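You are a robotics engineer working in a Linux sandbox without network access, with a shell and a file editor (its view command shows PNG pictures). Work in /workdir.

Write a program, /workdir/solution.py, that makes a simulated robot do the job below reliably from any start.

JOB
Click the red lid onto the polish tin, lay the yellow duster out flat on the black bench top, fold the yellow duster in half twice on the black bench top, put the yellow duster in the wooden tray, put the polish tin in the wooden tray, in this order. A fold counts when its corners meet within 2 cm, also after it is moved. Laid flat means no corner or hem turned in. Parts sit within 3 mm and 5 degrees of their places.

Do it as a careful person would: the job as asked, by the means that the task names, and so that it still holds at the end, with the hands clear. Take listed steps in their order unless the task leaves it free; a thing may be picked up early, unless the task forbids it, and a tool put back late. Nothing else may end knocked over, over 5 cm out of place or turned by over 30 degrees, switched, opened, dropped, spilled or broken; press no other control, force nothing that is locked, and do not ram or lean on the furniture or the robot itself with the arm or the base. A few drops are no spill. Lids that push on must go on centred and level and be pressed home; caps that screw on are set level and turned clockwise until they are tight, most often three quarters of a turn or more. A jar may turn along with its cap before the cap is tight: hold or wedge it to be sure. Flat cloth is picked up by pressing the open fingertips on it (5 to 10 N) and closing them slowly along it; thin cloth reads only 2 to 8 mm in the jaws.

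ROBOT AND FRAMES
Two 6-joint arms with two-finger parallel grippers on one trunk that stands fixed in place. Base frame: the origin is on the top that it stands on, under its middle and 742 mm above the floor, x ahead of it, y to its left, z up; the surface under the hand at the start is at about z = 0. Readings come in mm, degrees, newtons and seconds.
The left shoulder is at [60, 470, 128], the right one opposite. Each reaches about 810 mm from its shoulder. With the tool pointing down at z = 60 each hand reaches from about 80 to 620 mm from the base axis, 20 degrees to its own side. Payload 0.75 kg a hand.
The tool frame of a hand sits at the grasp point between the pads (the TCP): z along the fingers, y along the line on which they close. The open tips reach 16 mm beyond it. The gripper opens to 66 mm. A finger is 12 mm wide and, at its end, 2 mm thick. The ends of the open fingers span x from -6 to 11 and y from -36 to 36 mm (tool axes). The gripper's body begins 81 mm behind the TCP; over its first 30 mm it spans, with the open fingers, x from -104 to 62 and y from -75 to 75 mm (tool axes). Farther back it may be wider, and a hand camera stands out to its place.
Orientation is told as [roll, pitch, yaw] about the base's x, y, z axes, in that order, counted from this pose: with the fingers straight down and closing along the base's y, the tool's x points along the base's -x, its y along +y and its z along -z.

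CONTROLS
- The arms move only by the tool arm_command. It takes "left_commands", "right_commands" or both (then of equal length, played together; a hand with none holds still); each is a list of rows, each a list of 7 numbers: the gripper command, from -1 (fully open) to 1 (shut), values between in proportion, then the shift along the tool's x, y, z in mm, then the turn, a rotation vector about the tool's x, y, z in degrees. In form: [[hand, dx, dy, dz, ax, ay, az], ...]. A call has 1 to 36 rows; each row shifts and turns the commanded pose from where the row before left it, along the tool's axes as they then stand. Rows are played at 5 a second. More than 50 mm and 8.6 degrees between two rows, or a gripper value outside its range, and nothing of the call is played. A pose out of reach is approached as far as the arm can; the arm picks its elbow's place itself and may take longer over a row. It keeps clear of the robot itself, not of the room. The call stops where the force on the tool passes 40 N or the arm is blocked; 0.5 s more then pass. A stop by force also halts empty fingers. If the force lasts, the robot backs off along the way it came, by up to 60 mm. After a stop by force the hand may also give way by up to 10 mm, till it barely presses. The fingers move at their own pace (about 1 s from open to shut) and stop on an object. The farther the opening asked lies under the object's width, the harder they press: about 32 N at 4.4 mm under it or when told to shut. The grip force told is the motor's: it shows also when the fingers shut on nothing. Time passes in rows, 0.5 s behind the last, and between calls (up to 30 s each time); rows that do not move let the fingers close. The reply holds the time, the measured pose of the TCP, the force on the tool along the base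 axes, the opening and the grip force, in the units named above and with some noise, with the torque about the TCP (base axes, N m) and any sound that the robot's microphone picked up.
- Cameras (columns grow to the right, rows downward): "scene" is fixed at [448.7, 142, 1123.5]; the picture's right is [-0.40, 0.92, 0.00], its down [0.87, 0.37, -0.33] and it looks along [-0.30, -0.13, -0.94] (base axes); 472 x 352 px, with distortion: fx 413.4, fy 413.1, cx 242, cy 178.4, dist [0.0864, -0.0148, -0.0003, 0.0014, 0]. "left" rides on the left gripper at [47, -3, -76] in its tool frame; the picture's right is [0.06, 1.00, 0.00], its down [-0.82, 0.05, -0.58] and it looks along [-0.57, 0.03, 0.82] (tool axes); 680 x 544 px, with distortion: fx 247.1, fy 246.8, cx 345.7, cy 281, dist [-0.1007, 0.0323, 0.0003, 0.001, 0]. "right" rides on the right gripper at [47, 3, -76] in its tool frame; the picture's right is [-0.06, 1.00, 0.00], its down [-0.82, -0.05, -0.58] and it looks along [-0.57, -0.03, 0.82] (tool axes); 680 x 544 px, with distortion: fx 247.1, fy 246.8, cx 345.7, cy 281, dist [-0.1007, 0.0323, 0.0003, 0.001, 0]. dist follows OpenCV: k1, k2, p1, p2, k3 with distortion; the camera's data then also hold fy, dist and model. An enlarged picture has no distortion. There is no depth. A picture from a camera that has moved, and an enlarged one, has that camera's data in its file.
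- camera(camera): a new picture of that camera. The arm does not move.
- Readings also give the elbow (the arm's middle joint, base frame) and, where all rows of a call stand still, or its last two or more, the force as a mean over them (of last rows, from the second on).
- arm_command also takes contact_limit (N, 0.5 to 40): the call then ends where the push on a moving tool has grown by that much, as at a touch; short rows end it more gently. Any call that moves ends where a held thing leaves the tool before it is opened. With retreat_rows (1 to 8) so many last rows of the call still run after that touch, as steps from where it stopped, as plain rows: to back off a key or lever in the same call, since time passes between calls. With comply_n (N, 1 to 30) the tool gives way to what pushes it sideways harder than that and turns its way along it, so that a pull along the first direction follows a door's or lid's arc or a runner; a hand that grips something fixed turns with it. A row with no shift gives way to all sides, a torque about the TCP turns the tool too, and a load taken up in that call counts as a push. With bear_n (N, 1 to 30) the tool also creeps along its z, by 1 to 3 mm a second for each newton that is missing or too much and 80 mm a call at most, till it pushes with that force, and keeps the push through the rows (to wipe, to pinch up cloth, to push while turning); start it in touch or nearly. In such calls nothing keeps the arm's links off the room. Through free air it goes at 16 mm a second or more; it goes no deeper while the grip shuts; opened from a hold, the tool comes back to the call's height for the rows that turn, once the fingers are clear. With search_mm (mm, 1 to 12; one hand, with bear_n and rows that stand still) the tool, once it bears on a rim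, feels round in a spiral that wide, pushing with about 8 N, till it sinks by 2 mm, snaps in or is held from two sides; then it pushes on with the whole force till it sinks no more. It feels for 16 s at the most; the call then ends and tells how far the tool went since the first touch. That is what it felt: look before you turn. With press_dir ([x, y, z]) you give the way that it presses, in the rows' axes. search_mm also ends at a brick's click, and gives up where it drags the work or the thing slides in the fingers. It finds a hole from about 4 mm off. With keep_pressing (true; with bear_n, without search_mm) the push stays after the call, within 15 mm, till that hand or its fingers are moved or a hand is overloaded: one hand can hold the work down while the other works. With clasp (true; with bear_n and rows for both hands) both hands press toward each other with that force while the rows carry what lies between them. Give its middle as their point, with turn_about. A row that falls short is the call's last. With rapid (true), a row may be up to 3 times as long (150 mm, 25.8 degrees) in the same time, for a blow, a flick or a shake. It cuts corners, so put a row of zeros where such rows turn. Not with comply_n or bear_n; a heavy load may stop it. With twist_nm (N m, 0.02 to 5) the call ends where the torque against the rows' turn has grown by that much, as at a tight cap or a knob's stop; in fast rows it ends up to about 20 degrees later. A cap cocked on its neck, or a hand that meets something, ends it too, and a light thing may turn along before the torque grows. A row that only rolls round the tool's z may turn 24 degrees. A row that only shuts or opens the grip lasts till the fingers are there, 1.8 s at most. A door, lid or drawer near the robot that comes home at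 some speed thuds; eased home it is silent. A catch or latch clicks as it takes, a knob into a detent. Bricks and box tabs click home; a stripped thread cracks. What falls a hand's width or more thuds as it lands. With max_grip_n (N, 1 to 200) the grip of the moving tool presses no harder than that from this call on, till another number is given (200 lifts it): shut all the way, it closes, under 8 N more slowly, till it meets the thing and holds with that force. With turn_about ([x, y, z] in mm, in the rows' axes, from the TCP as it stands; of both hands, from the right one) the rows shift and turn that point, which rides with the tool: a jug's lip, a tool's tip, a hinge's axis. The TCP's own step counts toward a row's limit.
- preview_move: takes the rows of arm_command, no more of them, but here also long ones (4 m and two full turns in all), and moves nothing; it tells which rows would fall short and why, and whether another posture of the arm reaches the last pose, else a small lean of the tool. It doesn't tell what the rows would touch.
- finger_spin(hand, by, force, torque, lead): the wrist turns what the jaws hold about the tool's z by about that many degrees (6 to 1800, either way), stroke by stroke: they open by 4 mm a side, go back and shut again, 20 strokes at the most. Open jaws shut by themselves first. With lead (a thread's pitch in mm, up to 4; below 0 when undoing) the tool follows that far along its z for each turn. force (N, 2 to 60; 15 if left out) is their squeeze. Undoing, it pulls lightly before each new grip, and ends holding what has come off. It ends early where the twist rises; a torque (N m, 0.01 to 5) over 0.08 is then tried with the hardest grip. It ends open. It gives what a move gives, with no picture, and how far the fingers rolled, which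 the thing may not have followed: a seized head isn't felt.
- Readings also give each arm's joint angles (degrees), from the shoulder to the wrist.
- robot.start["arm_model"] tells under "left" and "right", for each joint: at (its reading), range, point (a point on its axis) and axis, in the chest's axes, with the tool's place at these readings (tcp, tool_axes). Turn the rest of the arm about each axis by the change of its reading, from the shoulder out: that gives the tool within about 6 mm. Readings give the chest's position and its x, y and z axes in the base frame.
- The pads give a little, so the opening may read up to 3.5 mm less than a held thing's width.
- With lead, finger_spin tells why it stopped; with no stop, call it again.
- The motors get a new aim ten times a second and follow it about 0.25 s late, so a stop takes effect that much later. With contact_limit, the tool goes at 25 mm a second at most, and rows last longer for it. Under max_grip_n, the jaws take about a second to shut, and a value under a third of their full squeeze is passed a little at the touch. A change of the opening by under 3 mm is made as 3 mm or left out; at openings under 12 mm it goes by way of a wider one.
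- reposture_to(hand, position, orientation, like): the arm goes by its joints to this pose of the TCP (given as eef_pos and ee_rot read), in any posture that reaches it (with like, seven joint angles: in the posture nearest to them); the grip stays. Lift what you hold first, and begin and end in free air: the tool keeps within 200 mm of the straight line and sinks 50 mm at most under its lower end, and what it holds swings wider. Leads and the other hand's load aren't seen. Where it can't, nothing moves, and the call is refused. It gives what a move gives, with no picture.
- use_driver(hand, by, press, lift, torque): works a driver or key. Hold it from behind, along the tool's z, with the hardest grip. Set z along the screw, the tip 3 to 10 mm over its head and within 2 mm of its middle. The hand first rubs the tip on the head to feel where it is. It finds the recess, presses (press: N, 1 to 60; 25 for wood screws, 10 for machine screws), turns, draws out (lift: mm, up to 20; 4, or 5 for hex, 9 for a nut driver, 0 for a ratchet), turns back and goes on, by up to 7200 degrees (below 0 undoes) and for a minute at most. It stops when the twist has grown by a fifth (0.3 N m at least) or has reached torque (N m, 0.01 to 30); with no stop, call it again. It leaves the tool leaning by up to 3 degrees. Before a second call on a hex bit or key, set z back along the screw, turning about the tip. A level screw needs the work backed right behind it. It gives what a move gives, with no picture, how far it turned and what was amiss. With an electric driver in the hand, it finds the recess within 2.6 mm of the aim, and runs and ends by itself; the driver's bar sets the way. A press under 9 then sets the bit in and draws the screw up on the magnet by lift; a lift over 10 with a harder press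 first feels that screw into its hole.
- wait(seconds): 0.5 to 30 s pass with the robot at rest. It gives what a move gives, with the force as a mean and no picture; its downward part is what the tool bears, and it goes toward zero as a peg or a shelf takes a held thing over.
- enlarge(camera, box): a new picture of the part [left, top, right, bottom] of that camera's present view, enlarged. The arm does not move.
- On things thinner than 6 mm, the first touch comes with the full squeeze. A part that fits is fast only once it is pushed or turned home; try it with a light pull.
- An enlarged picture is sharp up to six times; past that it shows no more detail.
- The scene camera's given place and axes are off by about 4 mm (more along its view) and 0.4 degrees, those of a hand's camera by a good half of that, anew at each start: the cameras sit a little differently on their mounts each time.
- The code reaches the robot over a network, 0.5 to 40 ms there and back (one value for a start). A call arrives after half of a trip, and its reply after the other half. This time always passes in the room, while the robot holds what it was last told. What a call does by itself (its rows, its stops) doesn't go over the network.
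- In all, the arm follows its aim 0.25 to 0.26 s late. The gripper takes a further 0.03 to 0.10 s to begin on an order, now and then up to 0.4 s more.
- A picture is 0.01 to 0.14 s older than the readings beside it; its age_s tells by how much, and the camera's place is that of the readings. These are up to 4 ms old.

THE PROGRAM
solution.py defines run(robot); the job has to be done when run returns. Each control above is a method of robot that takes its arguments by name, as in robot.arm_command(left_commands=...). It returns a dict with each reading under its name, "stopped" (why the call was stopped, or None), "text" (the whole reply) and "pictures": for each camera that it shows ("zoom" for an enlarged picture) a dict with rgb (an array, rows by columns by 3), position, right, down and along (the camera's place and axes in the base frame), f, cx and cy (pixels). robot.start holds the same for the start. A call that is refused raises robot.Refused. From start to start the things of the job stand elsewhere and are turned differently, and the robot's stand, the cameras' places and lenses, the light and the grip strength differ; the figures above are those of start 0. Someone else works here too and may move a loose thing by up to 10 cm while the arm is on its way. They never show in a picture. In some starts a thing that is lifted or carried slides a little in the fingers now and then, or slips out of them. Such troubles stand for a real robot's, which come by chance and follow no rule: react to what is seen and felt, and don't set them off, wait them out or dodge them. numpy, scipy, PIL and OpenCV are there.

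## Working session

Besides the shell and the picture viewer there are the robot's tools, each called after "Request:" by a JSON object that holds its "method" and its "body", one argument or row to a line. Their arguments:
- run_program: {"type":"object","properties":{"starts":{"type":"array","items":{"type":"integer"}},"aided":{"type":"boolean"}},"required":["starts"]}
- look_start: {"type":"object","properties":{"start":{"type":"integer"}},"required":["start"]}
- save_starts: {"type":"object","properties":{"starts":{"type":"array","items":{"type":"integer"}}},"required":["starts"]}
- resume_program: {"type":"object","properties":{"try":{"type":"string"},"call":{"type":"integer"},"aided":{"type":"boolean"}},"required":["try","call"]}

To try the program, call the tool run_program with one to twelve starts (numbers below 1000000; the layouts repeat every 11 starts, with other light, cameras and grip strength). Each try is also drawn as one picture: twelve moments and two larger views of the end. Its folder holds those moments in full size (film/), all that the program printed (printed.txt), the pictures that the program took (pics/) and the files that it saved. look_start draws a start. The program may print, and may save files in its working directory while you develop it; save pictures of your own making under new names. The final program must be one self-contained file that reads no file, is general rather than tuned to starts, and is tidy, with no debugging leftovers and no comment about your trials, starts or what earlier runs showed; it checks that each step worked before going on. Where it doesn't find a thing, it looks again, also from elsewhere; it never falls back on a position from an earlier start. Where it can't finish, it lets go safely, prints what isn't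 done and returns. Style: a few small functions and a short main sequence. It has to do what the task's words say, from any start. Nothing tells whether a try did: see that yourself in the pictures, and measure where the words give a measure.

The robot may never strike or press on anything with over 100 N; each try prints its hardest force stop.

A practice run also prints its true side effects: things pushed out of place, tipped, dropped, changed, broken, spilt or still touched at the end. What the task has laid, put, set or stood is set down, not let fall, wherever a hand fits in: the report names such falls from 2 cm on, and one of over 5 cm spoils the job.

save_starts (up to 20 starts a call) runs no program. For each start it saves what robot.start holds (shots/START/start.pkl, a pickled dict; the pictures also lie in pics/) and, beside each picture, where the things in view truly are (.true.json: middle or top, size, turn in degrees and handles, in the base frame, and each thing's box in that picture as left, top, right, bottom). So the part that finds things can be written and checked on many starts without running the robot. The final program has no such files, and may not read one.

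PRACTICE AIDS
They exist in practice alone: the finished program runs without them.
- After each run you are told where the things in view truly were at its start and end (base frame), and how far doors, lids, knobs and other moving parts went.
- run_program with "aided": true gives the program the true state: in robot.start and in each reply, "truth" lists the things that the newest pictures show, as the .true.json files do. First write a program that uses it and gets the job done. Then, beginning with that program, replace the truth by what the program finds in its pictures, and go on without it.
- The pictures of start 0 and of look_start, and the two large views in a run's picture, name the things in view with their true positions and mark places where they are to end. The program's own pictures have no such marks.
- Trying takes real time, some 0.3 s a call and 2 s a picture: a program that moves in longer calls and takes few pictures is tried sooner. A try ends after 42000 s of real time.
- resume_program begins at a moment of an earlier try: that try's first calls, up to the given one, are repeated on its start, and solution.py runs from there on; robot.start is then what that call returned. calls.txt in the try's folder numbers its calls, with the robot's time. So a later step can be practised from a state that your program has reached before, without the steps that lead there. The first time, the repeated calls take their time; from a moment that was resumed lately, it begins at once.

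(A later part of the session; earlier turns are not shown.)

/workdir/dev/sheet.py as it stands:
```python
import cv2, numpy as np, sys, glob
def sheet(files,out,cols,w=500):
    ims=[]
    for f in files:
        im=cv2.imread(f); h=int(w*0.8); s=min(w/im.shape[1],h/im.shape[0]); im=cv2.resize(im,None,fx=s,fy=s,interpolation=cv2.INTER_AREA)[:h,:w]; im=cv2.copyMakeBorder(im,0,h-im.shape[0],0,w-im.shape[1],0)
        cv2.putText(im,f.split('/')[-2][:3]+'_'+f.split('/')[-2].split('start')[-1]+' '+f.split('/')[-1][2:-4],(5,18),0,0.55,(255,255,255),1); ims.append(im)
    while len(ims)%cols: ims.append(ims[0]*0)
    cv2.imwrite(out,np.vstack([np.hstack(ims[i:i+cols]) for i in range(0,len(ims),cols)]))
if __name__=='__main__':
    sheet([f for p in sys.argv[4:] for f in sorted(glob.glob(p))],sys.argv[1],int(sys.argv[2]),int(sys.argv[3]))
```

```bash
cd /workdir && cat src/h_handle.py; 
```

```text
# ---------------------------------------------------------------- handling the duster

FRONT = 394.0  # no fingertip presses farther ahead than this
BACK, LANE = 76.0, 26.0  # the duster is laid out ahead of x = BACK, from LANE beside the trunk's middle outward
FOOT = 192.0, 342.0  # no fingertip slides behind this x and beyond this y, where the arms stand
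OVERHANG, ROCK = 80.0, 3.0  # how far held corners are let down beyond the bench's front; how far a pressing hand is rolled
EMPTY, FOUR_LAYERS = 0.7, (2.85, 5.6)  # what jaws read without cloth; they read less with two layers, more where a wad props them open
# All jaws must read more than `thinnest`, and those of the near hand lie within `layers`. The fingers press till they are `gap` apart.
Pinch = namedtuple("Pinch", "opening force slant thinnest layers gap", defaults=[0, EMPTY, (0, np.inf), 0])
# A hand's poses. Where the edge that it takes may have `slack`, `wider` gives its plan for a place so much farther out.
Plan = namedtuple("Plan", "pinch up down away wider slack", defaults=[None, 0])
# An edge or crease, known by its middle and the way it faces, is lifted, turned by `twist` and laid down along that way.
# So much cloth is `hanging` from it; that first meets the bench at `touch` and is drawn on by `drag`; the hands `tilt` back.
Drape = namedtuple("Drape", "middle facing twist touch hanging drag tilt", defaults=[0])


def pinch_spot(points, target, closing, opening, margin):
    """The spot nearest to a target at which both open fingertips are on the cloth; None if there is none near."""
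    grid = Map(target, 90, 1)
    cloth = cv2.fillPoly(np.zeros((grid.size,) * 2, np.uint8), [np.int32(grid.cell(points).round())], 1)
    room = cv2.distanceTransform(cloth * (grid.places[..., 0] < FRONT + margin), cv2.DIST_L2, 3)
    free = np.ones(room.shape, bool)
    for offset in [a * heading(closing) + b * heading(closing + 90) for a in (-opening / 2 - 2, opening / 2 + 2) for b in (-6, 6)]:
        free &= cv2.warpAffine(room, np.column_stack([np.eye(2), -offset[:2]]), room.shape) > margin
    spots = grid.places[free]
    return at(spots[norm(spots - target).argmin()], target[2]) if len(spots) and norm(spots - target).min() < 55 else None


def holds_cloth(rig, hand):
    return rig.width(hand) > EMPTY


def hover(rig, poses, opening, within=2.5):
    """Bring the opened fingers to just above their poses."""
    above = {hand: backed(pose, 90) for hand, pose in poses.items()}
    rig.swing({hand: (point - 25 * heading(outward(hand, point)) * (not reachable(hand, point, rot)), rot, opening) for hand, (point, rot) in above.items()})
    rig.move({hand: [backed(pose, 40), raised(pose, 12)] for hand, pose in poses.items()}, pace=20, ease=True)
    rig.settle({hand: raised(pose, 11) for hand, pose in poses.items()}, within)


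def pressing(rig, hands, force, slant=0):
    """The options of a call in which hands that lean alike press downward."""
    down = turn(slant * Y) @ -np.mean([rig.read_pose(hand)[1][2] for hand in hands], 0)
    return {"bear_n": force, "press_dir": down.tolist()}


def rock(rig, angles, press):
    """Roll pressing hands about the middle of their fingertips, so that one tip bears more. The heights of those middles."""
    paths = {}
    for hand, angle in angles.items():
        pose = rig.pose(hand)
        paths[hand] = [pose] + [tipped(fingertips(pose), turn(angle * unit(np.cross(pose[1][:, 1], Z))) @ pose[1])] * 2
    rig.nudge(paths, keep_pressing=True, **press)
    return vec(*(fingertips(rig.pose(hand))[2] for hand in angles))


def slide_fingers(rig, draws, before, after, press):
    """Change the opening of pressing fingers, while each hand is drawn along so that one of its fingertips stays where it is."""
    steps = ((0, 0), (0.25, 0), (0.45, 0.2), (0.65, 0.4), (0.85, 0.6), (1, 1), (1, 1))
    rig.nudge({hand: [(point + way * draw * (before - after) / 2, rot, before + share * (after - before)) for way, share in steps]
               for hand, draw in draws.items() for point, rot in [rig.pose(hand)]}, **press)


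def press_and_shut(rig, draws, pinch):
    """Press the open fingers down, rock them to feel at which roll both tips bear alike, and shut them."""
    press = pressing(rig, draws, pinch.force, pinch.slant)
    rig.grip(draws, pinch.opening, 5, keep_pressing=True, **press)
    one, another = (rock(rig, dict.fromkeys(draws, angle), press) for angle in (ROCK, -2 * ROCK))
    rock(rig, dict(zip(draws, ROCK - np.clip(np.degrees((one - another) / (pinch.opening + 2)), -ROCK, ROCK))), press)
    slide_fingers(rig, draws, pinch.opening, pinch.gap, press)
    if pinch.force > 15:
        rig.grip(draws, pinch.gap, 6, **{**press, "bear_n": 4})


def shut_higher(rig, hands, gap):
    """Raise the fingertips off the cloth that lies flat, and shut them on what stands up between them."""
    rig.move({hand: [(*pose, gap), (*raised(pose, 7), gap), (*raised(pose, 7), 0.0)] for hand in hands for pose in [rig.pose(hand)]}, pace=4, rest=3)


def pinch_up(rig, poses, pinch, middle=None):
    """From just above, pinch the cloth and lift it a little. True if the hands hold it well; else it is put back and smoothed out.

    So as not to drag the cloth, a fingertip that is nearer to its middle is kept still: the hand moves inward as the fingers shut.
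    """
    rig.move({hand: [raised(pose, 3)] for hand, pose in poses.items()}, pace=8)
    middle = np.mean([point for point, _ in poses.values()], 0) if middle is None else middle
    draws = {hand: np.clip((middle - point) @ rot[:, 1] / (0.7 * norm(middle - point) + 1), -1, 1) * rot[:, 1] for hand, (point, rot) in poses.items()}
    alike = np.ptp([rot[2] for _, rot in poses.values()], axis=0).max() < 0.3
    for group in [draws] if alike else [{hand: draw} for hand, draw in draws.items()]:
        press_and_shut(rig, group, pinch)
    if pinch.gap:
        shut_higher(rig, poses, pinch.gap)
    if propped := [hand for hand in poses if rig.width(hand) > pinch.layers[1]]:
        shut_higher(rig, propped, max(map(rig.width, propped)) + 6)
    rig.lift(poses)
    if min(map(rig.width, poses)) > pinch.thinnest and pinch.layers[0] < rig.width(rig.near) < pinch.layers[1]:
        return True
    rig.move({hand: [(at(rig.pose(hand)[0], point[2] + 4), rot)] for hand, (point, rot) in poses.items()}, pace=8)
    slide_fingers(rig, draws, 0, pinch.opening, pressing(rig, poses, 2))
    rig.lift(poses)
    return False


def follow(rig, paths, pace, rest=0):
    """Move through the poses; where the cloth leaves a hand on the way, go on to the last of them."""
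    if not rig.move(paths, pace, rest=rest):
        rig.move({hand: path[-1:] for hand, path in paths.items()}, pace, rest=rest)


def trail(rig, hand, start, end):
    """Hang the held duster from one place, draw it down along the bench to another and let go."""
    point, rot = rig.pose(hand)
    up = [at(point, 130), *np.linspace(at(point, 200), start, 5)[1:]]
    tips = [*up, *np.linspace(start, at(end, 18), 9)[1:]]
    roll = wrap(bearing(-rot[:, 0]) - outward(hand, point))
    poses = [reaching(hand, tip, outward(hand, tip) + roll * 0.6 ** k) for k, tip in enumerate(tips)]
    if rig.move({hand: [pose for pose in poses[:len(up)] if pose]}, pace=40, rest=5) and holds_cloth(rig, hand):
        rig.move({hand: [pose for pose in poses[len(up):] if pose]}, pace=30)
    rig.grip([hand], 50)
    rig.move({hand: [backed(rig.pose(hand), 70)]}, pace=25)


def stations(drape):
    """On the way up and down: the edge's middle, its twist, how steeply the cloth hangs from it and the hands' share of the tilt."""
    way, length = turn(drape.twist * Z) @ drape.facing, drape.hanging
    top, end = drape.touch - 15 * way, length + drape.drag
    up = [(at(drape.middle + share * (top - drape.middle), height * (length + 24)), share * drape.twist, slope, 0)
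          for share, height, slope in ((0, 0.25, 0), (0.1, 0.6, 60), (0.3, 0.9, 90), (0.55, 1, 90), (0.8, 1, 90), (1, 1, 90))]
    falls = [(22, length - 12, 90, 0.2), (22 + 0.35 * length, 0.8 * length, 75, 0.4)]
    if length < SIDE and drape.drag < 100:
        falls += [(0.86 * length, 0.44 * length, 50, 0.8), (length + 5, 22, 20, 1), (length + 25, 12, 0, 1), (end, 12, 0, 1)]
    else:
        falls += [(0.72 * end, 0.44 * length, 50, 0.8), (end - 22, 30, 20, 1), (end, 13, 0, 1)]
    down = [(at(drape.touch + ahead * way, z), drape.twist, slope, tilt) for ahead, z, slope, tilt in falls]
    return up, down


def plan_hand(hand, drape, spot, closing, yaw, opening, stretch, further=0, lean=0):
    """The poses in which a hand pinches, rises, lays down and leaves; None if it cannot."""
    line = np.cross(drape.facing, Z)
    line *= np.sign(line @ (spot - drape.middle))
    gather = 0.375 * opening * np.abs(np.array([line, drape.facing]) @ heading(closing))
    aside, behind = (spot - drape.middle) @ line - gather[0] + stretch + further, gather[1] - (spot - drape.middle) @ drape.facing
    up, down = stations(drape)
    away = [(down[-1][0] + turn(drape.twist * Z) @ (ahead * gather[1] / (0.375 * opening) * drape.facing) + z * Z, drape.twist, 0, tilt)
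            for ahead, z, tilt in ((11, 0, 0.6), (23, 0, 0.2), (30, 18, 0), (30, 75, 0))]
    poses = [reaching(hand, spot, yaw, (yaw, yaw + 180), range(lean, 48, 2), (drape.middle + gather[0] * line, line))]
    for middle, twist, slope, tilt in up + down + away:
        if poses[-1] is None:
            break
        out, way = (turn(twist * Z) @ v for v in (line, drape.facing))
        tip = middle + aside * out - behind * (np.cos(np.radians(slope)) * way + np.sin(np.radians(slope)) * Z)
        towards = [bearing(-out), *(outward(hand, tip) + vec(0, -35, 35)), bearing(-tip)]
        poses.append(first(reaching(hand, tip, yaw + twist + slack, towards, range(lean, 64, 4), (middle, out), tilt * drape.tilt * np.cross(Z, way))
                           for slack in (0, -20, 20)))
    if poses[-1] is None or np.abs(np.diff([inverse(hand, *pose) for pose in poses], axis=0)).max() > 90:
        return None
    return Plan(poses[0], poses[1:1 + len(up)], poses[1 + len(up):-4], [(*pose, width) for pose, width in zip(poses[-4:], (30, 60, 60, 60))],
                partial(plan_hand, hand, drape, spot, closing, yaw, opening, stretch))


def yaws_for(hand, spot, closing):
    """Both ways of closing the fingers along a bearing, the easier first."""
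    return sorted((closing + 90, closing - 90), key=lambda yaw: abs(wrap(yaw - outward(hand, spot))))


def first(options, shunned=lambda option: False):
    """The first option that is there, a shunned one only if there is no other."""
    spare = None
    for option in filter(None, options):
        if not shunned(option):
            return option
        spare = spare or option
    return spare


def tauten(rig, hand, plan):
    """Draw a hand outward till the held edge is taut. Its plan for that width."""
    start, widest = fingertips(rig.pose(hand)), first(plan.wider(share * plan.slack) for share in (1, 0.6, 0.3))
    if widest is None:
        return plan
    rig.move({hand: [(rig.pose(hand)[0] + 5 * side(hand) * Y, rig.pose(hand)[1])]})
    rig.move({hand: widest.up[-1:]}, pace=10, contact_limit=7)
    return plan.wider(max(0, norm(fingertips(rig.pose(hand)) - start) - 8)) or plan


def lay_down(rig, plans):
    """Lift the pinched cloth, let it hang, lay it down and leave it."""
    follow(rig, {hand: plan.up for hand, plan in plans.items()}, 35, rest=3)
    if plans[rig.near].slack > 15 and all(holds_cloth(rig, hand) for hand in HANDS):
        plans[rig.near] = tauten(rig, rig.near, plans[rig.near])
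    follow(rig, {hand: plan.down for hand, plan in plans.items()}, 24)
    rig.move({hand: plan.away for hand, plan in plans.items()}, pace=16)


def lift_and_lay(rig, plans, pinch, middle=None):
    """Pinch the cloth with both hands and lay it down as planned. True if both held."""
    poses = {hand: plans[hand].pinch for hand in HANDS}
    hover(rig, poses, pinch.opening, 1.5)
    held = undisturbed(rig) and pinch_up(rig, poses, pinch, middle)
    if held:
        lay_down(rig, plans)
    return held
```

```bash
cd /workdir && cat src/i_flatten.py; 
```

```text
# ---------------------------------------------------------------- laying the duster out

PATIENCE = 1400.0  # after so many seconds the duster is not laid out any more
LEANS = sorted(range(-48, 49, 6), key=abs)
Pull = namedtuple("Pull", "pose way opening")  # shut fingers press in a pose, and open so far while they are drawn along a way


def fetch(rig, points, height):
    """Grab the heap where it is nearest to the free bench and draw it out there. Where the hand has left it."""
    hand, s = rig.near, side(rig.near)
    inner = min(20, 0.2 * np.sqrt(area(points)))
    spots = [spot for spot in Map(points.mean(0), 200, 5).places.reshape(-1, 3) if depth(points, spot) > inner]
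    spot = min(spots, key=lambda spot: abs(spot[0] - 230) + 0.3 * abs(spot[1] - 200 * s) + 5 * max(0, 150 - norm(spot + 25 * X)))
    yaw, toward = (0, -140 * s) if spot[0] < 30 else (outward(hand, spot),) * 2
    pose = first(pose for lean in range(24, 60, 4) for pose in [tipped(at(spot, height), aim(yaw, lean, toward))] if reachable(hand, *pose))
    if pose is None:
        raise Trouble("the duster is out of reach")
    porch = vec(np.clip(spot[0], 80, 400), 230 * s, 220), aim(bearing(-pose[1][:, 0]))
    rig.swing({hand: porch})
    rig.move({hand: [backed(pose, 130)]})
    if undisturbed(rig):
        rig.move({hand: [pose]}, pace=25)
        rig.grip([hand], 0)
    rig.move({hand: [backed(pose, 130), raised(porch, 110)]}, pace=35)
    if rig.opening[hand] == 0 and holds_cloth(rig, hand):
        trail(rig, hand, vec(240, 400 * s, 380), vec(240, 10 * s, 0))
    return vec(240, 10 * s, 0)


def draw_out(rig, points, held, pinch, skip):
    """Hang the duster from a corner, or else from the tip farthest from where it was last held. Where the hand has left it."""
    hand, s = rig.near, side(rig.near)
    found, likeness = kinks(points)
    worth = norm(points[found] - held) * (0.3 + likeness) * (bends(points, 16)[found] > 0)
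    poses = (reaching(hand, spot, yaw, (yaw, yaw + 180), range(0, 48, 2))
             for tip in points[found[np.roll(np.argsort(-worth), -skip)]]
             for closing in bearing(points[norm(points - tip) < 45].mean(0) - tip) + vec(0, 45, -45)
             for spot in [pinch_spot(points, tip, closing, pinch.opening, 2)] if spot is not None
             for yaw in yaws_for(hand, spot, closing)[:1])
    pose = first(poses)
    if pose is None:
        return fetch(rig, points, 6)
    hover(rig, {hand: pose}, pinch.opening)
    if not pinch_up(rig, {hand: pose}, pinch):
        return held
    trail(rig, hand, vec(135, -10 * s, 425), vec(360, 410 * s, 0))
    return vec(360, 410 * s, 0)


def sheet_drape(rig, edge, way, overhang):
    """How the duster is lifted by an edge and laid down along a way.

    Backward its tail is drawn up over the bench's front. Forward the held corners may be let go beyond it, where they hang out.
    """
    outside = unit(np.cross(edge.b - edge.a, Z))
    head, drag = (BACK, 70) if way[0] < 0 else (BACK + SIDE + overhang, 24 + overhang)
    touch = vec(head, (LANE + edge.length / 2) * side(rig.near), 0) - (SIDE + drag) * way
    return Drape((edge.a + edge.b) / 2, outside, wrap(bearing(way) - bearing(outside)), touch, SIDE, drag)


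def choices(rig, points, laid, repeats):
    """Each edge with each way of laying it down and their worth, the best first.

    A short edge that was held last is seldom a hem, and a turned-in hem stays in as long as it runs along the way.
    Only a duster that is nearly open keeps enough weight on the bench to hang over its front.
    """
    found, nearly = [], cover(points) > 0.78
    for edge in flawed_sides(points) if cover(points) > 0.97 else edges(points):
        for way, weight in ((-X, 0.3 if nearly else 1.0), (X, 1.0)):
            drape = sheet_drape(rig, edge, way, OVERHANG * nearly)
            weight *= np.interp(edge.length, (270, 300), (0.35, 0.8)) if drape.facing @ laid > 0.85 else 1
            weight *= 0.75 ** repeats if abs(drape.twist) < 45 else 1
            found += [(edge.worth * weight, edge, drape)] * int(abs(drape.twist) < 125)
    return sorted(found, key=lambda choice: -choice[0])


def awkward(plan):
    """Whether a hand would have to pinch leaning at the back of the bench, where its hold is least sure."""
    point, rot = plan.pinch
    return point[0] < 155 and rot[2, 2] > -0.945


def plan_sheet(rig, points, edge, drape, opening, margin):
    """The plans of both hands, which close along the corners' diagonals where they can; None if that is out of reach."""
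    ends = sorted((edge.a, edge.b), key=lambda end: side(rig.near) * (turn(drape.twist * Z) @ end)[1])
    plans = {}
    for hand, end in zip((rig.far, rig.near), ends):
        options = (plan_hand(hand, drape, spot, closing, yaw, opening, 1 + (edge.length - norm(edge.b - edge.a)) / 2)
                   for slant in (45, 65, 90, -45, 0)
                   for closing in [bearing(drape.facing) + slant * np.sign(np.cross(drape.facing, end - drape.middle)[2])]
                   for spot in [pinch_spot(points, points[norm(points - end).argmin()], closing, opening, margin)] if spot is not None
                   for yaw in yaws_for(hand, spot, closing))
        plan = first(options, awkward)
        if plan is None:
            return None
        plans[hand] = plan._replace(slack=SIDE - 3 - edge.length)
    return plans, drape


def slidable(start, end):
    """Whether a fingertip can be pressed down at one spot and slid to another."""
    return start[0] < FRONT and not any(x < FOOT[0] and abs(y) > FOOT[1] for x, y, _ in np.linspace(start, end, 20))


def first_pull(hand, poses, way, opening, fence):
    return first(Pull((point, rot), way, opening) for point, rot in poses
                 if all(has_room(p, rot, fence) and reachable(hand, p, rot) for p in (point, point + way, point - 60 * rot[:, 2])))


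def pull(hand, points, tip, way, fence):
    """The pull in which the shut fingers draw a tip of the outline along a way; None if they cannot."""
    spot = tip + 10 * unit(points[norm(points - tip) < 16].mean(0) - tip)
    poses = (touching(spot, aim(yaw, lean)) for lean in LEANS for yaw in outward(hand, spot + way) + vec(0, 45, -45, 90, -90))
    return first_pull(hand, poses, way, 0.0, fence) if slidable(spot, spot + way) else None


def stroke(hand, corner, fence):
    """The pull in which one fingertip holds the cloth down while the other, a little raised, sweeps a curled corner outward."""
    spot, roll = corner.place - (WIDEST + 2) * corner.out, turn(ROCK * np.cross(corner.out, Z))
    poses = (touching(spot, roll @ aim(yaw, lean)) for lean in LEANS for yaw in yaws_for(hand, spot, bearing(corner.out)))
    return first_pull(hand, poses, WIDEST / 2 * corner.out, WIDEST, fence) if slidable(spot, corner.place) else None


def corner_pulls(points, done):
    """For each hand, a pull or stroke for its corner that lies farthest short of its place; none if much is turned in."""
    square, found = whole_square(points), {}
    middle = np.mean([corner.place for corner in square], 0)
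    if all(norm(corner.place - corner.tip) < (55 if corner.sharp else 33) for corner in square):
        for corner in sorted((corner for corner in square if flaw(corner) > (10 if corner.sharp and done < 2 else 15)), key=flaw):
            hand = "left" if corner.out[1] > 0 else "right"
            fence, way = (middle, side(hand) * Y), corner.place - corner.tip + 8 * corner.out
            option = pull(hand, points, corner.tip, way, fence) if corner.sharp and done != 2 else stroke(hand, corner, fence)
            found.update({hand: option} if option else {})
    return found


def tail_pulls(rig, points):
    """The pulls on the rear corners that bring the duster back from over the bench's front, and square to it."""
    tips = {hand: points[(points @ (side(hand) * Y - X)).argmax()] for hand in HANDS}
    span, middle, s = tips["left"] - tips["right"], sum(tips.values()) / 2, side(rig.near)
    spread = 3 + (norm(span) - span[1]) / 2
    inward = -s * max(0, s * tips[rig.near][1] + spread + 8 - FOOT[1])
    found = {hand: pull(hand, points, tip, vec(BACK - 10 - tip[0], inward + spread * side(hand), 0), (middle, side(hand) * Y)) for hand, tip in tips.items()}
    if span[1] < 170 or abs(span[0]) > 0.45 * span[1] or not all(found.values()):
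        tips = {rig.near: points[points[:, 0].argmin()]}
        found = {hand: pull(hand, points, tip, vec(max(BACK - 10 - tip[0], -110), 0, 0), None) for hand, tip in tips.items()}
    return found if all(found.values()) and max(tip[0] for tip in tips.values()) > BACK + 6 else {}


def tug(rig, pulls):
    """Press the shut fingers on the duster and draw them along the bench."""
    hover(rig, {hand: pose for hand, (pose, *_) in pulls.items()}, 0.0, 1.5)
    if undisturbed(rig):
        rig.move({hand: [raised(pose, 2)] for hand, (pose, *_) in pulls.items()}, pace=8)
        shares = np.r_[0, 0, 0, np.linspace(0, 1, 4 + int(max(norm(way) for _, way, _ in pulls.values()) / 12)), 1]
        rig.nudge({hand: [(point + share * way, rot, before * opening) for share, before in zip(shares, np.r_[0, shares])]
                   for hand, ((point, rot), way, opening) in pulls.items()}, **pressing(rig, pulls, 4))
    rig.lift(pulls, 60)


def bring_over(rig, points):
    """Pinch the duster where it lies on the tray's side, and draw it out on the free bench."""
    hand, s = rig.far, side(rig.near)
    spots = Map(points.mean(0), 80, 8).places.reshape(-1, 3)
    spot = max(spots, key=lambda spot: depth(points, spot))
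    pose = reaching(hand, at(spot, FLOOR), outward(hand, spot))
    if pose is None:
        raise Trouble("the duster is out of reach")
    hover(rig, {hand: raised(pose, 30)}, 56, 6)
    if undisturbed(rig) and pinch_up(rig, {hand: pose}, Pinch(56, 12)):
        trail(rig, hand, vec(260, -30 * s, 340), vec(260, 170 * s, 0))


def slides(rig, points, done):
    """The pulls along the bench that the duster needs before it is judged, given how many it has had since it was lifted."""
    pulls = tail_pulls(rig, points) if done < 1 + (cover(points) > 0.7) and points[:, 0].max() > FRONT + 7 else {}
    return pulls or (corner_pulls(points, done) if done < 4 and cover(points) > 0.9 else {})


def lay_out(rig, lifts):
    """Hang the duster, which has had so many lifts, from ever better tips and edges till it lies flat. Its outline."""
    held, laid, drawn, misses, repeats, slid = np.zeros(3), np.zeros(3), False, 0, 0, 0
    for number in count(lifts):
        points = survey(rig)
        pulls = slides(rig, points, slid) if number else {}
        slid = (slid + 1) * bool(pulls)
        if pulls:
            tug(rig, pulls)
            continue
        if number and is_flat(points):
            return points
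        if rig.reading["time_s"] > PATIENCE:
            raise Trouble("the time for laying the duster out is up")
        if points[:, 1].mean() * side(rig.far) > 60:
            bring_over(rig, points)
            continue
        if not 60 < points[:, 0].mean() < 400:
            held, laid, drawn = fetch(rig, survey(rig, 20), 15 - 4 * (number % 3)), np.zeros(3), False
            continue
        pinch = Pinch(48 + 3 * (misses % 4), 11 + 2 * (misses % 3), thinnest=EMPTY if misses else 1.65)
        least = 0.03 if drawn or cover(points) > 0.6 else 0.3 if cover(points) > 0.33 else np.inf
        plans = (plan_sheet(rig, points, edge, drape, pinch.opening, 5 + 2 * (misses % 4))
                 for worth, edge, drape in choices(rig, points, laid, repeats)[misses // 3:][:8] if worth > least)
        found = first(plans, lambda option: misses and any(map(awkward, option[0].values())))
        if found is None:
            before, held = held, draw_out(rig, points, held, pinch, misses // 2)
            laid, drawn, misses, repeats = np.zeros(3), held is not before, (misses + 1) * (held is before), 0
        elif lift_and_lay(rig, found[0], pinch):
            laid = turn(found[1].twist * Z) @ found[1].facing
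            held, drawn, misses, repeats = found[1].touch + SIDE * laid, False, 0, (repeats + 1) * (abs(found[1].twist) < 45)
        else:
            misses += 1
```

```bash
cd /workdir && cut -c1-330 runs/059_start210/log.txt && ls runs/059_start210/
```

```text
T 1798833951.4053192
front 406.25
   duster LIE 1 t=327 cover=0.503 sides=[316.4 153.4 311.  153.9] frame=[320.1 158.2] [[392, -164, 1], [396, -167, 3], [82, -178, 2], [83, -171, 1]] open 0.51 top 16.0 pairs 7 all 314 xy 314
> turn_over t=327 .
> slide t=327 right [312.3 -97.5   0. ] [352.2 -99.9   0. ] -1.7589819560436895
< slide True
   duster LIE 2 t=340 cover=0.481 sides=[153.4 296.7 148.2 300.2] frame=[158.4 307.3] [[425, -171, -10], [429, -174, -10], [119, -173, 2], [120, -165, 1]] open 0.5 top 16.0 pairs 8 all 310 xy 310
   plan {'left': (45, -12, [47, 33], array([417.2, -41.5,   2. ]), array([155.3, -38.5,  27. ]), -1), 'right': (45, -12, [21, 21], array([ 417.2, -157.6,    2. ]), array([ 151.2, -154.5,   27. ]), -1)}
> take_by_faces t=340
   goal [[391.9, -41.5, -1.7], [391.9, -157.6, -1.7]]
   duster a_under t=348 tips [[389.6, -41.9, -1.7], [391.9, -157.7, -0.7]] w=[65.5, 66.0] [[425, -171, -10], [429, -174, -10], [119, -173, 2], [120, -165, 1]] open 0.5 top 16.0 pairs 8 all 310 xy 310
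   goal [[387.9, -41.5, 34.3], [387.9, -157.6, 34.3]]
   duster b_raised t=351 tips [[385.8, -42.3, 35.9], [388.8, -158.4, 34.6]] w=[65.5, 66.0] [[423, -168, 21], [429, -168, 27], [119, -173, 2], [120, -165, 1]] open 0.49 top 31.0 pairs 8 all 311 xy 310
   goal [[409.2, -41.5, 8.0], [409.2, -157.6, 8.0]]
   duster c_shut t=353 tips [[407.5, -43.4, 16.7], [407.9, -156.5, 14.0]] w=[2.0, 2.5] [[422, -159, 25], [428, -158, 34], [122, -166, 2], [123, -159, 1]] open 0.49 top 35.0 pairs 11 all 308 xy 306
< take_by_faces True
   goal [[144.5, -38.4, 13.0], [140.3, -154.4, 13.0]]
   duster e_down t=359 tips [[148.9, -38.7, 17.7], [143.9, -154.3, 17.4]] w=[2.0, 2.5] [[142, -157, 34], [138, -155, 41], [113, -163, 3], [113, -156, 1]] open 0.24 top 41.0 pairs 8 all 47 xy 30
< turn_over True
   duster LIE 3 t=366 cover=0.250 sides=[152.8 155.8 151.7 156.7] frame=[159.1 159. ] [[118, -158, 8], [105, -159, 7], [110, -163, 3], [110, -155, 1]] open 0.27 top 16.0 pairs 11 all 13 xy 13
> slide t=366 right [177.9 -83.1   0. ] [352.2  25.    0. ] -4.37707233218472
< slide True
   duster LIE 4 t=384 cover=0.247 sides=[157.5 150.9 155.7 149.1] frame=[159.7 157. ] [[285, -44, 8], [272, -44, 7], [276, -49, 3], [277, -41, 1]] open 0.27 top 16.0 pairs 11 all 13 xy 13
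> carry_by_faces t=384 .
   plan {'left': (45, -30, [23, 23], array([417.2,  83.6,   2. ]), array([226.4, 299.1,  26. ]), -174), 'right': (45, -30, [45, 45], array([417.2, -32.2,   2. ]), array([240., 184.,  26.]), -174)}
> take_by_faces t=384
   goal [[391.9, 83.6, -1.7], [391.9, -32.2, -1.7]]
   duster a_under t=391 tips [[391.5, 84.5, -2.9], [392.6, -32.2, -0.9]] w=[65.5, 66.0] [[285, -44, 8], [272, -44, 7], [276, -49, 3], [277, -41, 1]] open 0.27 top 16.0 pairs 11 all 13 xy 13
   goal [[387.9, 83.6, 34.3], [387.9, -32.2, 34.3]]
   duster b_raised t=394 tips [[388.1, 83.6, 33.9], [388.0, -31.8, 34.9]] w=[65.5, 66.0] [[285, -44, 8], [272, -44, 7], [276, -49, 3], [277, -41, 1]] open 0.26 top 35.0 pairs 11 all 13 xy 13
   goal [[409.2, 83.6, 8.0], [409.2, -32.2, 8.0]]
   duster c_shut t=396 tips [[409.0, 83.9, 14.6], [409.8, -29.6, 17.1]] w=[4.0, 4.5] [[290, -48, 9], [276, -46, 7], [280, -50, 3], [280, -42, 1]] open 0.26 top 29.0 pairs 14 all 14 xy 14
< take_by_faces True
   goal [[79.2, 283.6, 178.0], [92.8, 168.6, 178.0]]
   duster d_hang t=402 tips [[78.3, 285.3, 176.2], [92.3, 167.3, 173.9]] w=[3.8, 4.2] [[86, 147, 50], [83, 151, 36], [101, 151, 35], [99, 159, 37]] open 0.06 top 194.0 pairs 15 all 22 xy 18
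   goal [[238.3, 300.4, 19.0], [251.9, 185.3, 19.0]]
   duster e_down t=405 tips [[229.4, 299.0, 18.5], [245.6, 187.1, 21.0]] w=[4.0, 4.2] [[133, 147, 14], [118, 150, 12], [120, 148, 9], [127, 155, 7]] open 0.25 top 37.0 pairs 12 all 15 xy 15
< carry_by_faces True
   duster LIE 5 t=412 cover=0.260 sides=[153.3 156.6 156.1 157.8] frame=[166.3 161.4] [[149, 150, 14], [134, 153, 12], [137, 152, 9], [144, 158, 7]] open 0.27 top 24.0 pairs 12 all 15 xy 15
T 1798834199.311149
calls.txt
film
film.png
k_01lie.pkl
k_01lie.png
k_02a_under_left.pkl
k_02a_under_left.png
k_02a_under_right.pkl
k_02a_under_right.png
k_02a_under_zoom.pkl
k_02a_under_zoom.png
k_02b_raised_left.pkl
k_02b_raised_left.png
k_02b_raised_right.pkl
k_02b_raised_right.png
k_02b_raised_zoom.pkl
k_02b_raised_zoom.png
k_02c_shut_left.pkl
k_02c_shut_left.png
k_02c_shut_right.pkl
k_02c_shut_right.png
k_02c_shut_zoom.pkl
k_02c_shut_zoom.png
k_02e_down_left.pkl
k_02e_down_left.png
k_02e_down_right.pkl
k_02e_down_right.png
k_02e_down_zoom.pkl
k_02e_down_zoom.png
k_02lie.pkl
k_02lie.png
k_03lie.pkl
k_03lie.png
k_04a_under_left.pkl
k_04a_under_left.png
k_04a_under_right.pkl
k_04a_under_right.png
k_04a_under_zoom.pkl
k_04a_under_zoom.png
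k_04b_raised_left.pkl
k_04b_raised_left.png
k_04b_raised_right.pkl
k_04b_raised_right.png
k_04b_raised_zoom.pkl
k_04b_raised_zoom.png
k_04c_shut_left.pkl
k_04c_shut_left.png
k_04c_shut_right.pkl
k_04c_shut_right.png
k_04c_shut_zoom.pkl
k_04c_shut_zoom.png
k_04d_hang_left.pkl
k_04d_hang_left.png
k_04d_hang_right.pkl
k_04d_hang_right.png
k_04d_hang_zoom.pkl
k_04d_hang_zoom.png
k_04e_down_left.pkl
k_04e_down_left.png
k_04e_down_right.pkl
k_04e_down_right.png
k_04e_down_zoom.pkl
k_04e_down_zoom.png
k_04lie.pkl
k_04lie.png
k_05lie.pkl
k_05lie.png
log.txt
pics
printed.txt
solution.py
t_01lie.pkl
t_02lie.pkl
t_03lie.pkl
t_04lie.pkl
t_05lie.pkl
```

```bash
cd /workdir && python3 dev/sheet.py v/s59.png 3 600 'runs/059_start210/k_04d_hang_zoom.png' 'runs/059_start210/k_04e_down_*.png' 'runs/059_start210/k_05lie.png' 'runs/059_start210/k_03lie.png' && tail -22 runs/059_start210/calls.txt | cut -c1-200
```

```text
334 394.1 s camera
335 396.2 s arm_command
336 396.2 s camera
337 396.3 s camera
338 396.3 s enlarge
339 396.3 s camera
340 401.5 s arm_command
341 401.5 s camera
342 401.5 s camera
343 401.6 s enlarge
344 401.6 s camera
345 404.7 s arm_command
346 404.8 s camera
347 404.8 s camera
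348 404.8 s enlarge
349 404.9 s camera
350 407.4 s arm_command
351 408.1 s arm_command
352 411.8 s arm_command
353 411.8 s camera
354 411.9 s enlarge
355 411.9 s camera
```

View /workdir/v/s59.png

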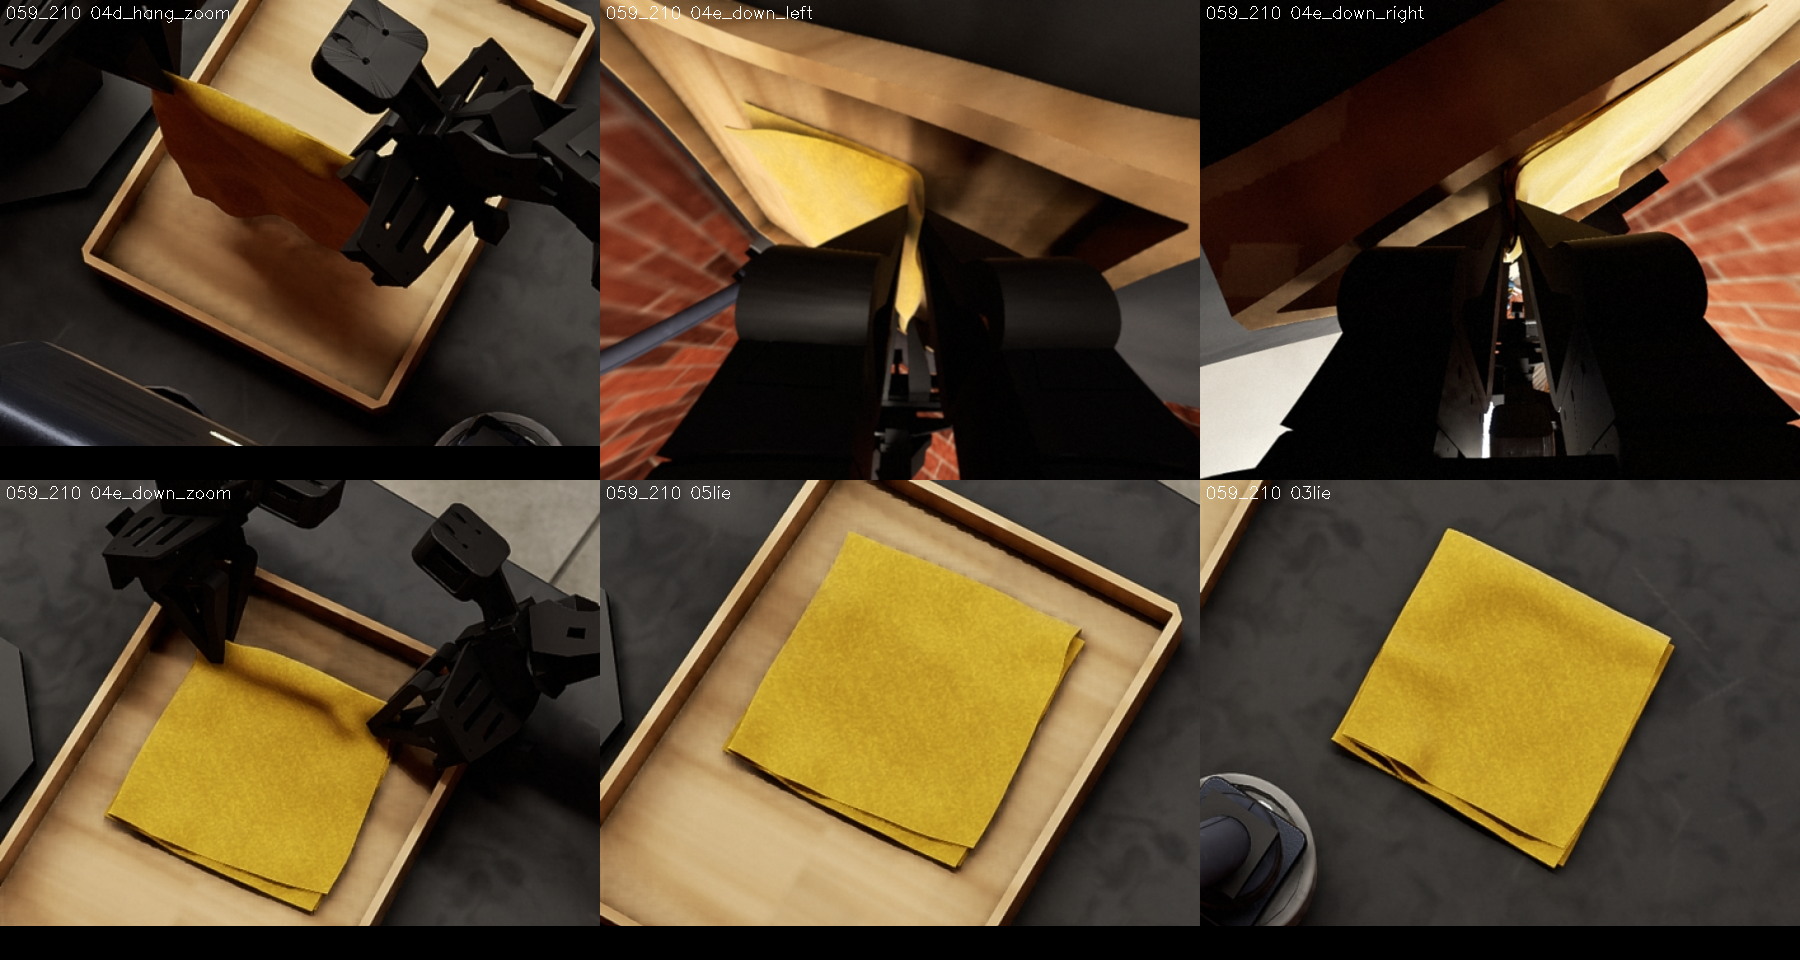

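View /workdir/runs/059_start210/film.png

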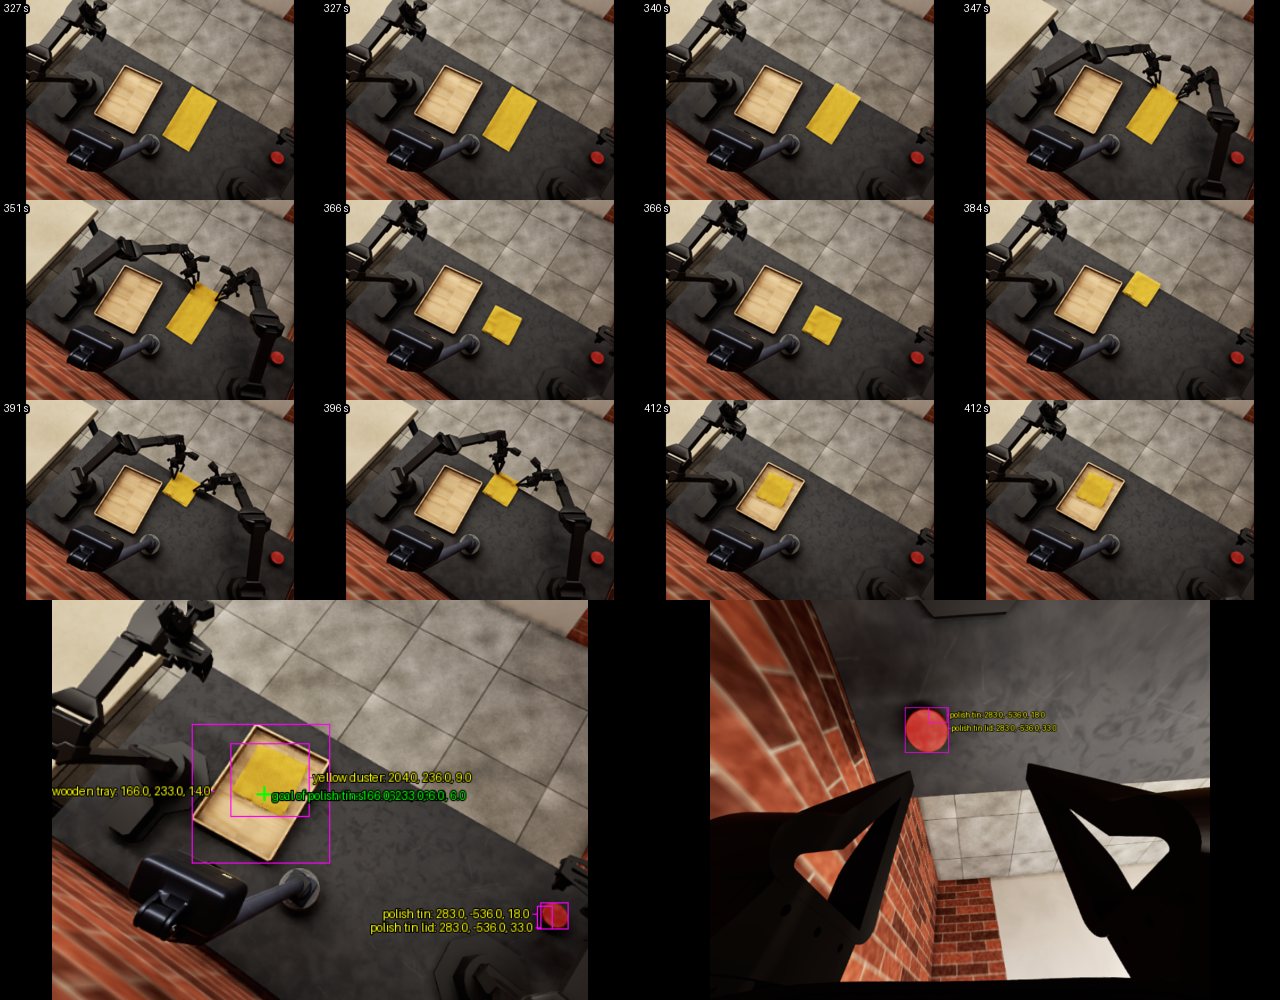

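```bash
cd /workdir && grep -h "tray\|DISTURB" runs/054_start110/log.txt | cut -c1-200; echo; grep -c DISTURB runs/05[0-4]_start*/log.txt | grep -v ":0"; grep DISTURB runs/0[45]*_start*/log.txt | cut -c1-100; cat src/e_find.py | sed -n 1,103p
```

```text
   tray [214. 226.   0.] 6 [218.0, 224.0, 14.0]
   tray [214. 226.   0.] 6 [218.0, 224.0, 14.0]
   tray [214. 226.   0.] 6 [218.0, 224.0, 14.0]

runs/054_start108/log.txt:1
runs/043_start107/log.txt:   DISTURBED t=289
runs/043_start108/log.txt:   DISTURBED t=654
runs/043_start110/log.txt:   DISTURBED t=861
runs/044_start101/log.txt:   DISTURBED t=756
runs/044_start101/log.txt:   DISTURBED t=772
runs/054_start108/log.txt:   DISTURBED t=165


# ---------------------------------------------------------------- finding things

def coloured(picture, hues, saturations, darkest):
    """Mask of a colour, ending where the colour has faded by half."""
    hue, saturation, value = cv2.split(cv2.cvtColor(blur(picture["rgb"], 0.8) / 255, cv2.COLOR_RGB2HSV))
    mask = (hues[0] < wrap(hue)) & (wrap(hue) < hues[1]) & (saturations[0] < saturation) & (saturation <= saturations[1]) & (value > darkest)
    strength = saturation * value * mask
    inner = cv2.erode(np.uint8(mask), disc(2)) > 0
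    return inner | (strength > 0.5 * cv2.dilate(strength, disc(2)))


RED, WAX, YELLOW, WOOD = ((-18, 10), (0.3, 1), 0.1), ((20, 56), (0.33, 1), 0.16), ((26, 60), (0.56, 1), 0.16), ((22, 52), (0.2, 0.62), 0.42)
Round = namedtuple("Round", "name colour radius low top")  # the coloured part, a disc from height `low` to `top`
LID, TIN = Round("red lid", RED, 28.3, 1, 12.5), Round("polish tin", WAX, 23.3, 34, 35)
CLOSED_TIN = Round("closed tin", RED, 28.3, 27, 38.5)
LOOSE_LID = Round("lid on the tin", RED, 28.3, 33, 44)
HELD_LID_RADIUS = 27.9
TRAY = vec(320, 240)


def fit_round(picture, pixels, thing):
    """Middle and radius of the upright disc with this outline, and the share of the outline that fits it."""
    upper, lower = (on_level(picture, pixels, z)[:, :2] for z in (thing.top, thing.low))
    grain = norm(at(upper.mean(0), thing.top) - picture["position"]) / picture["f"]

    def misfit(circle):
        share = np.clip(((circle[:2] - upper) * (lower - upper)).sum(1) / (norm(lower - upper) ** 2 + 1e-9), 0, 1)
        return norm(upper + share[:, None] * (lower - upper) - circle[:2]) - circle[2] + grain / 2

    fit = least_squares(misfit, [*upper.mean(0), thing.radius], loss="cauchy", f_scale=grain)
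    return at(fit.x, thing.top), fit.x[2], np.mean(np.abs(fit.fun) < 0.5 + grain)


def find_round(picture, thing, slack=0.18, least=0.7):
    """The middle of the thing's top and its radius, if the picture shows it whole."""
    found = []
    for patch in patches(cv2.morphologyEx(np.uint8(coloured(picture, *thing.colour)), cv2.MORPH_OPEN, disc(1)), 50):
        pixels = outline(patch)
        spread = np.ptp(on_level(picture, pixels, thing.top), axis=0)[:2] / (2 * thing.radius)
        if 0.6 < spread.min() and spread.max() < 1.6:
            middle, radius, share = fit_round(picture, pixels, thing)
            around = project(picture, [middle + 2 * thing.radius * heading(angle) for angle in range(0, 360, 15)])
            bright = cv2.remap(picture["rgb"].max(2), np.float32(around)[None], None, cv2.INTER_NEAREST)
            distinct = thing.colour is RED or np.median(bright) < 140
            if abs(radius / thing.radius - 1) < slack and share > least and distinct and -230 < middle[0] < 560:
                found.append((share, middle, radius))
    return max(found, key=lambda entry: entry[0])[1:] if found else None


def find_tray(picture):
    """The middle of the tray and the bearing of its length."""
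    grid = Map((200, 0), 600, 4)
    light = coloured(picture, *WOOD) + 0.7 * coloured(picture, *YELLOW)
    wood, dark = grid.draw(picture, np.float32(light.clip(0, 1)), np.float32(picture["rgb"].max(2) < 110), z=20)
    offsets = np.abs(np.stack([Map((0, 0), 242, 4).places @ turn(angle * Z) for angle in range(0, 180, 2)])[..., :2]) - TRAY / 2
    best = 0.55, None
    for angle, beyond in zip(range(0, 180, 2), offsets.max(-1)):
        inside, around = np.float32(beyond < 0), np.float32((beyond > 6) & (beyond < 30))
        score = cv2.filter2D(wood, -1, inside / inside.sum()) * np.sqrt(np.abs(cv2.filter2D(dark, -1, around / around.sum())))
        if score.max() > best[0]:
            best = score.max(), (grid.place(np.unravel_index(score.argmax(), score.shape)[::-1]) + vec(2, 2, 0), angle)
    return best[1]


def yellow(picture):
    """Mask of the duster's colour, without the duller and redder shade of wood."""
    mask = coloured(picture, *YELLOW)
    hue, saturation, _ = cv2.split(cv2.cvtColor(blur(picture["rgb"], 0.8) / 255, cv2.COLOR_RGB2HSV))
    return mask & (hue * saturation > 0.67 * np.percentile(np.append((hue * saturation)[mask], 0), 70))


def find_duster(picture, z=3.0):
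    """The outline of the duster, as points on the level z."""
    for patch in patches(cv2.morphologyEx(np.uint8(yellow(picture)), cv2.MORPH_OPEN, disc(1)), 100)[:3]:
        points = on_level(picture, outline(patch), z)
        if 3500 < area(points) < 130000 and -260 < points[:, 0].mean() < 580:
            return points
    return None


def area(points):
    return cv2.contourArea(np.float32(points[:, :2]))


def depth(points, spot):
    """How far a spot lies inside an outline."""
    return cv2.pointPolygonTest(np.float32(points[:, :2]), (float(spot[0]), float(spot[1])), True)


def search(rig, finder, what):
    """What the finder makes of the first picture that shows it: from the scene camera, then from the hands, moved about."""
    for x, y, yaw in ((None,) * 3, (250, 170, 0), (130, 560, 0), (330, 330, 90), (120, 200, -90)):
        if x is not None:
            rise(rig)
            points = {hand: vec(x, y * side(hand), 260) for hand in HANDS}
            rig.swing({hand: (point, aim(outward(hand, point) + yaw * side(hand))) for hand, point in points.items()}, rest=3)
        for camera in ("scene", *HANDS):
            found = finder(rig.look(camera))
            if found is not None:
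                return found
    raise Trouble(f"the {what} is nowhere to be seen")
```

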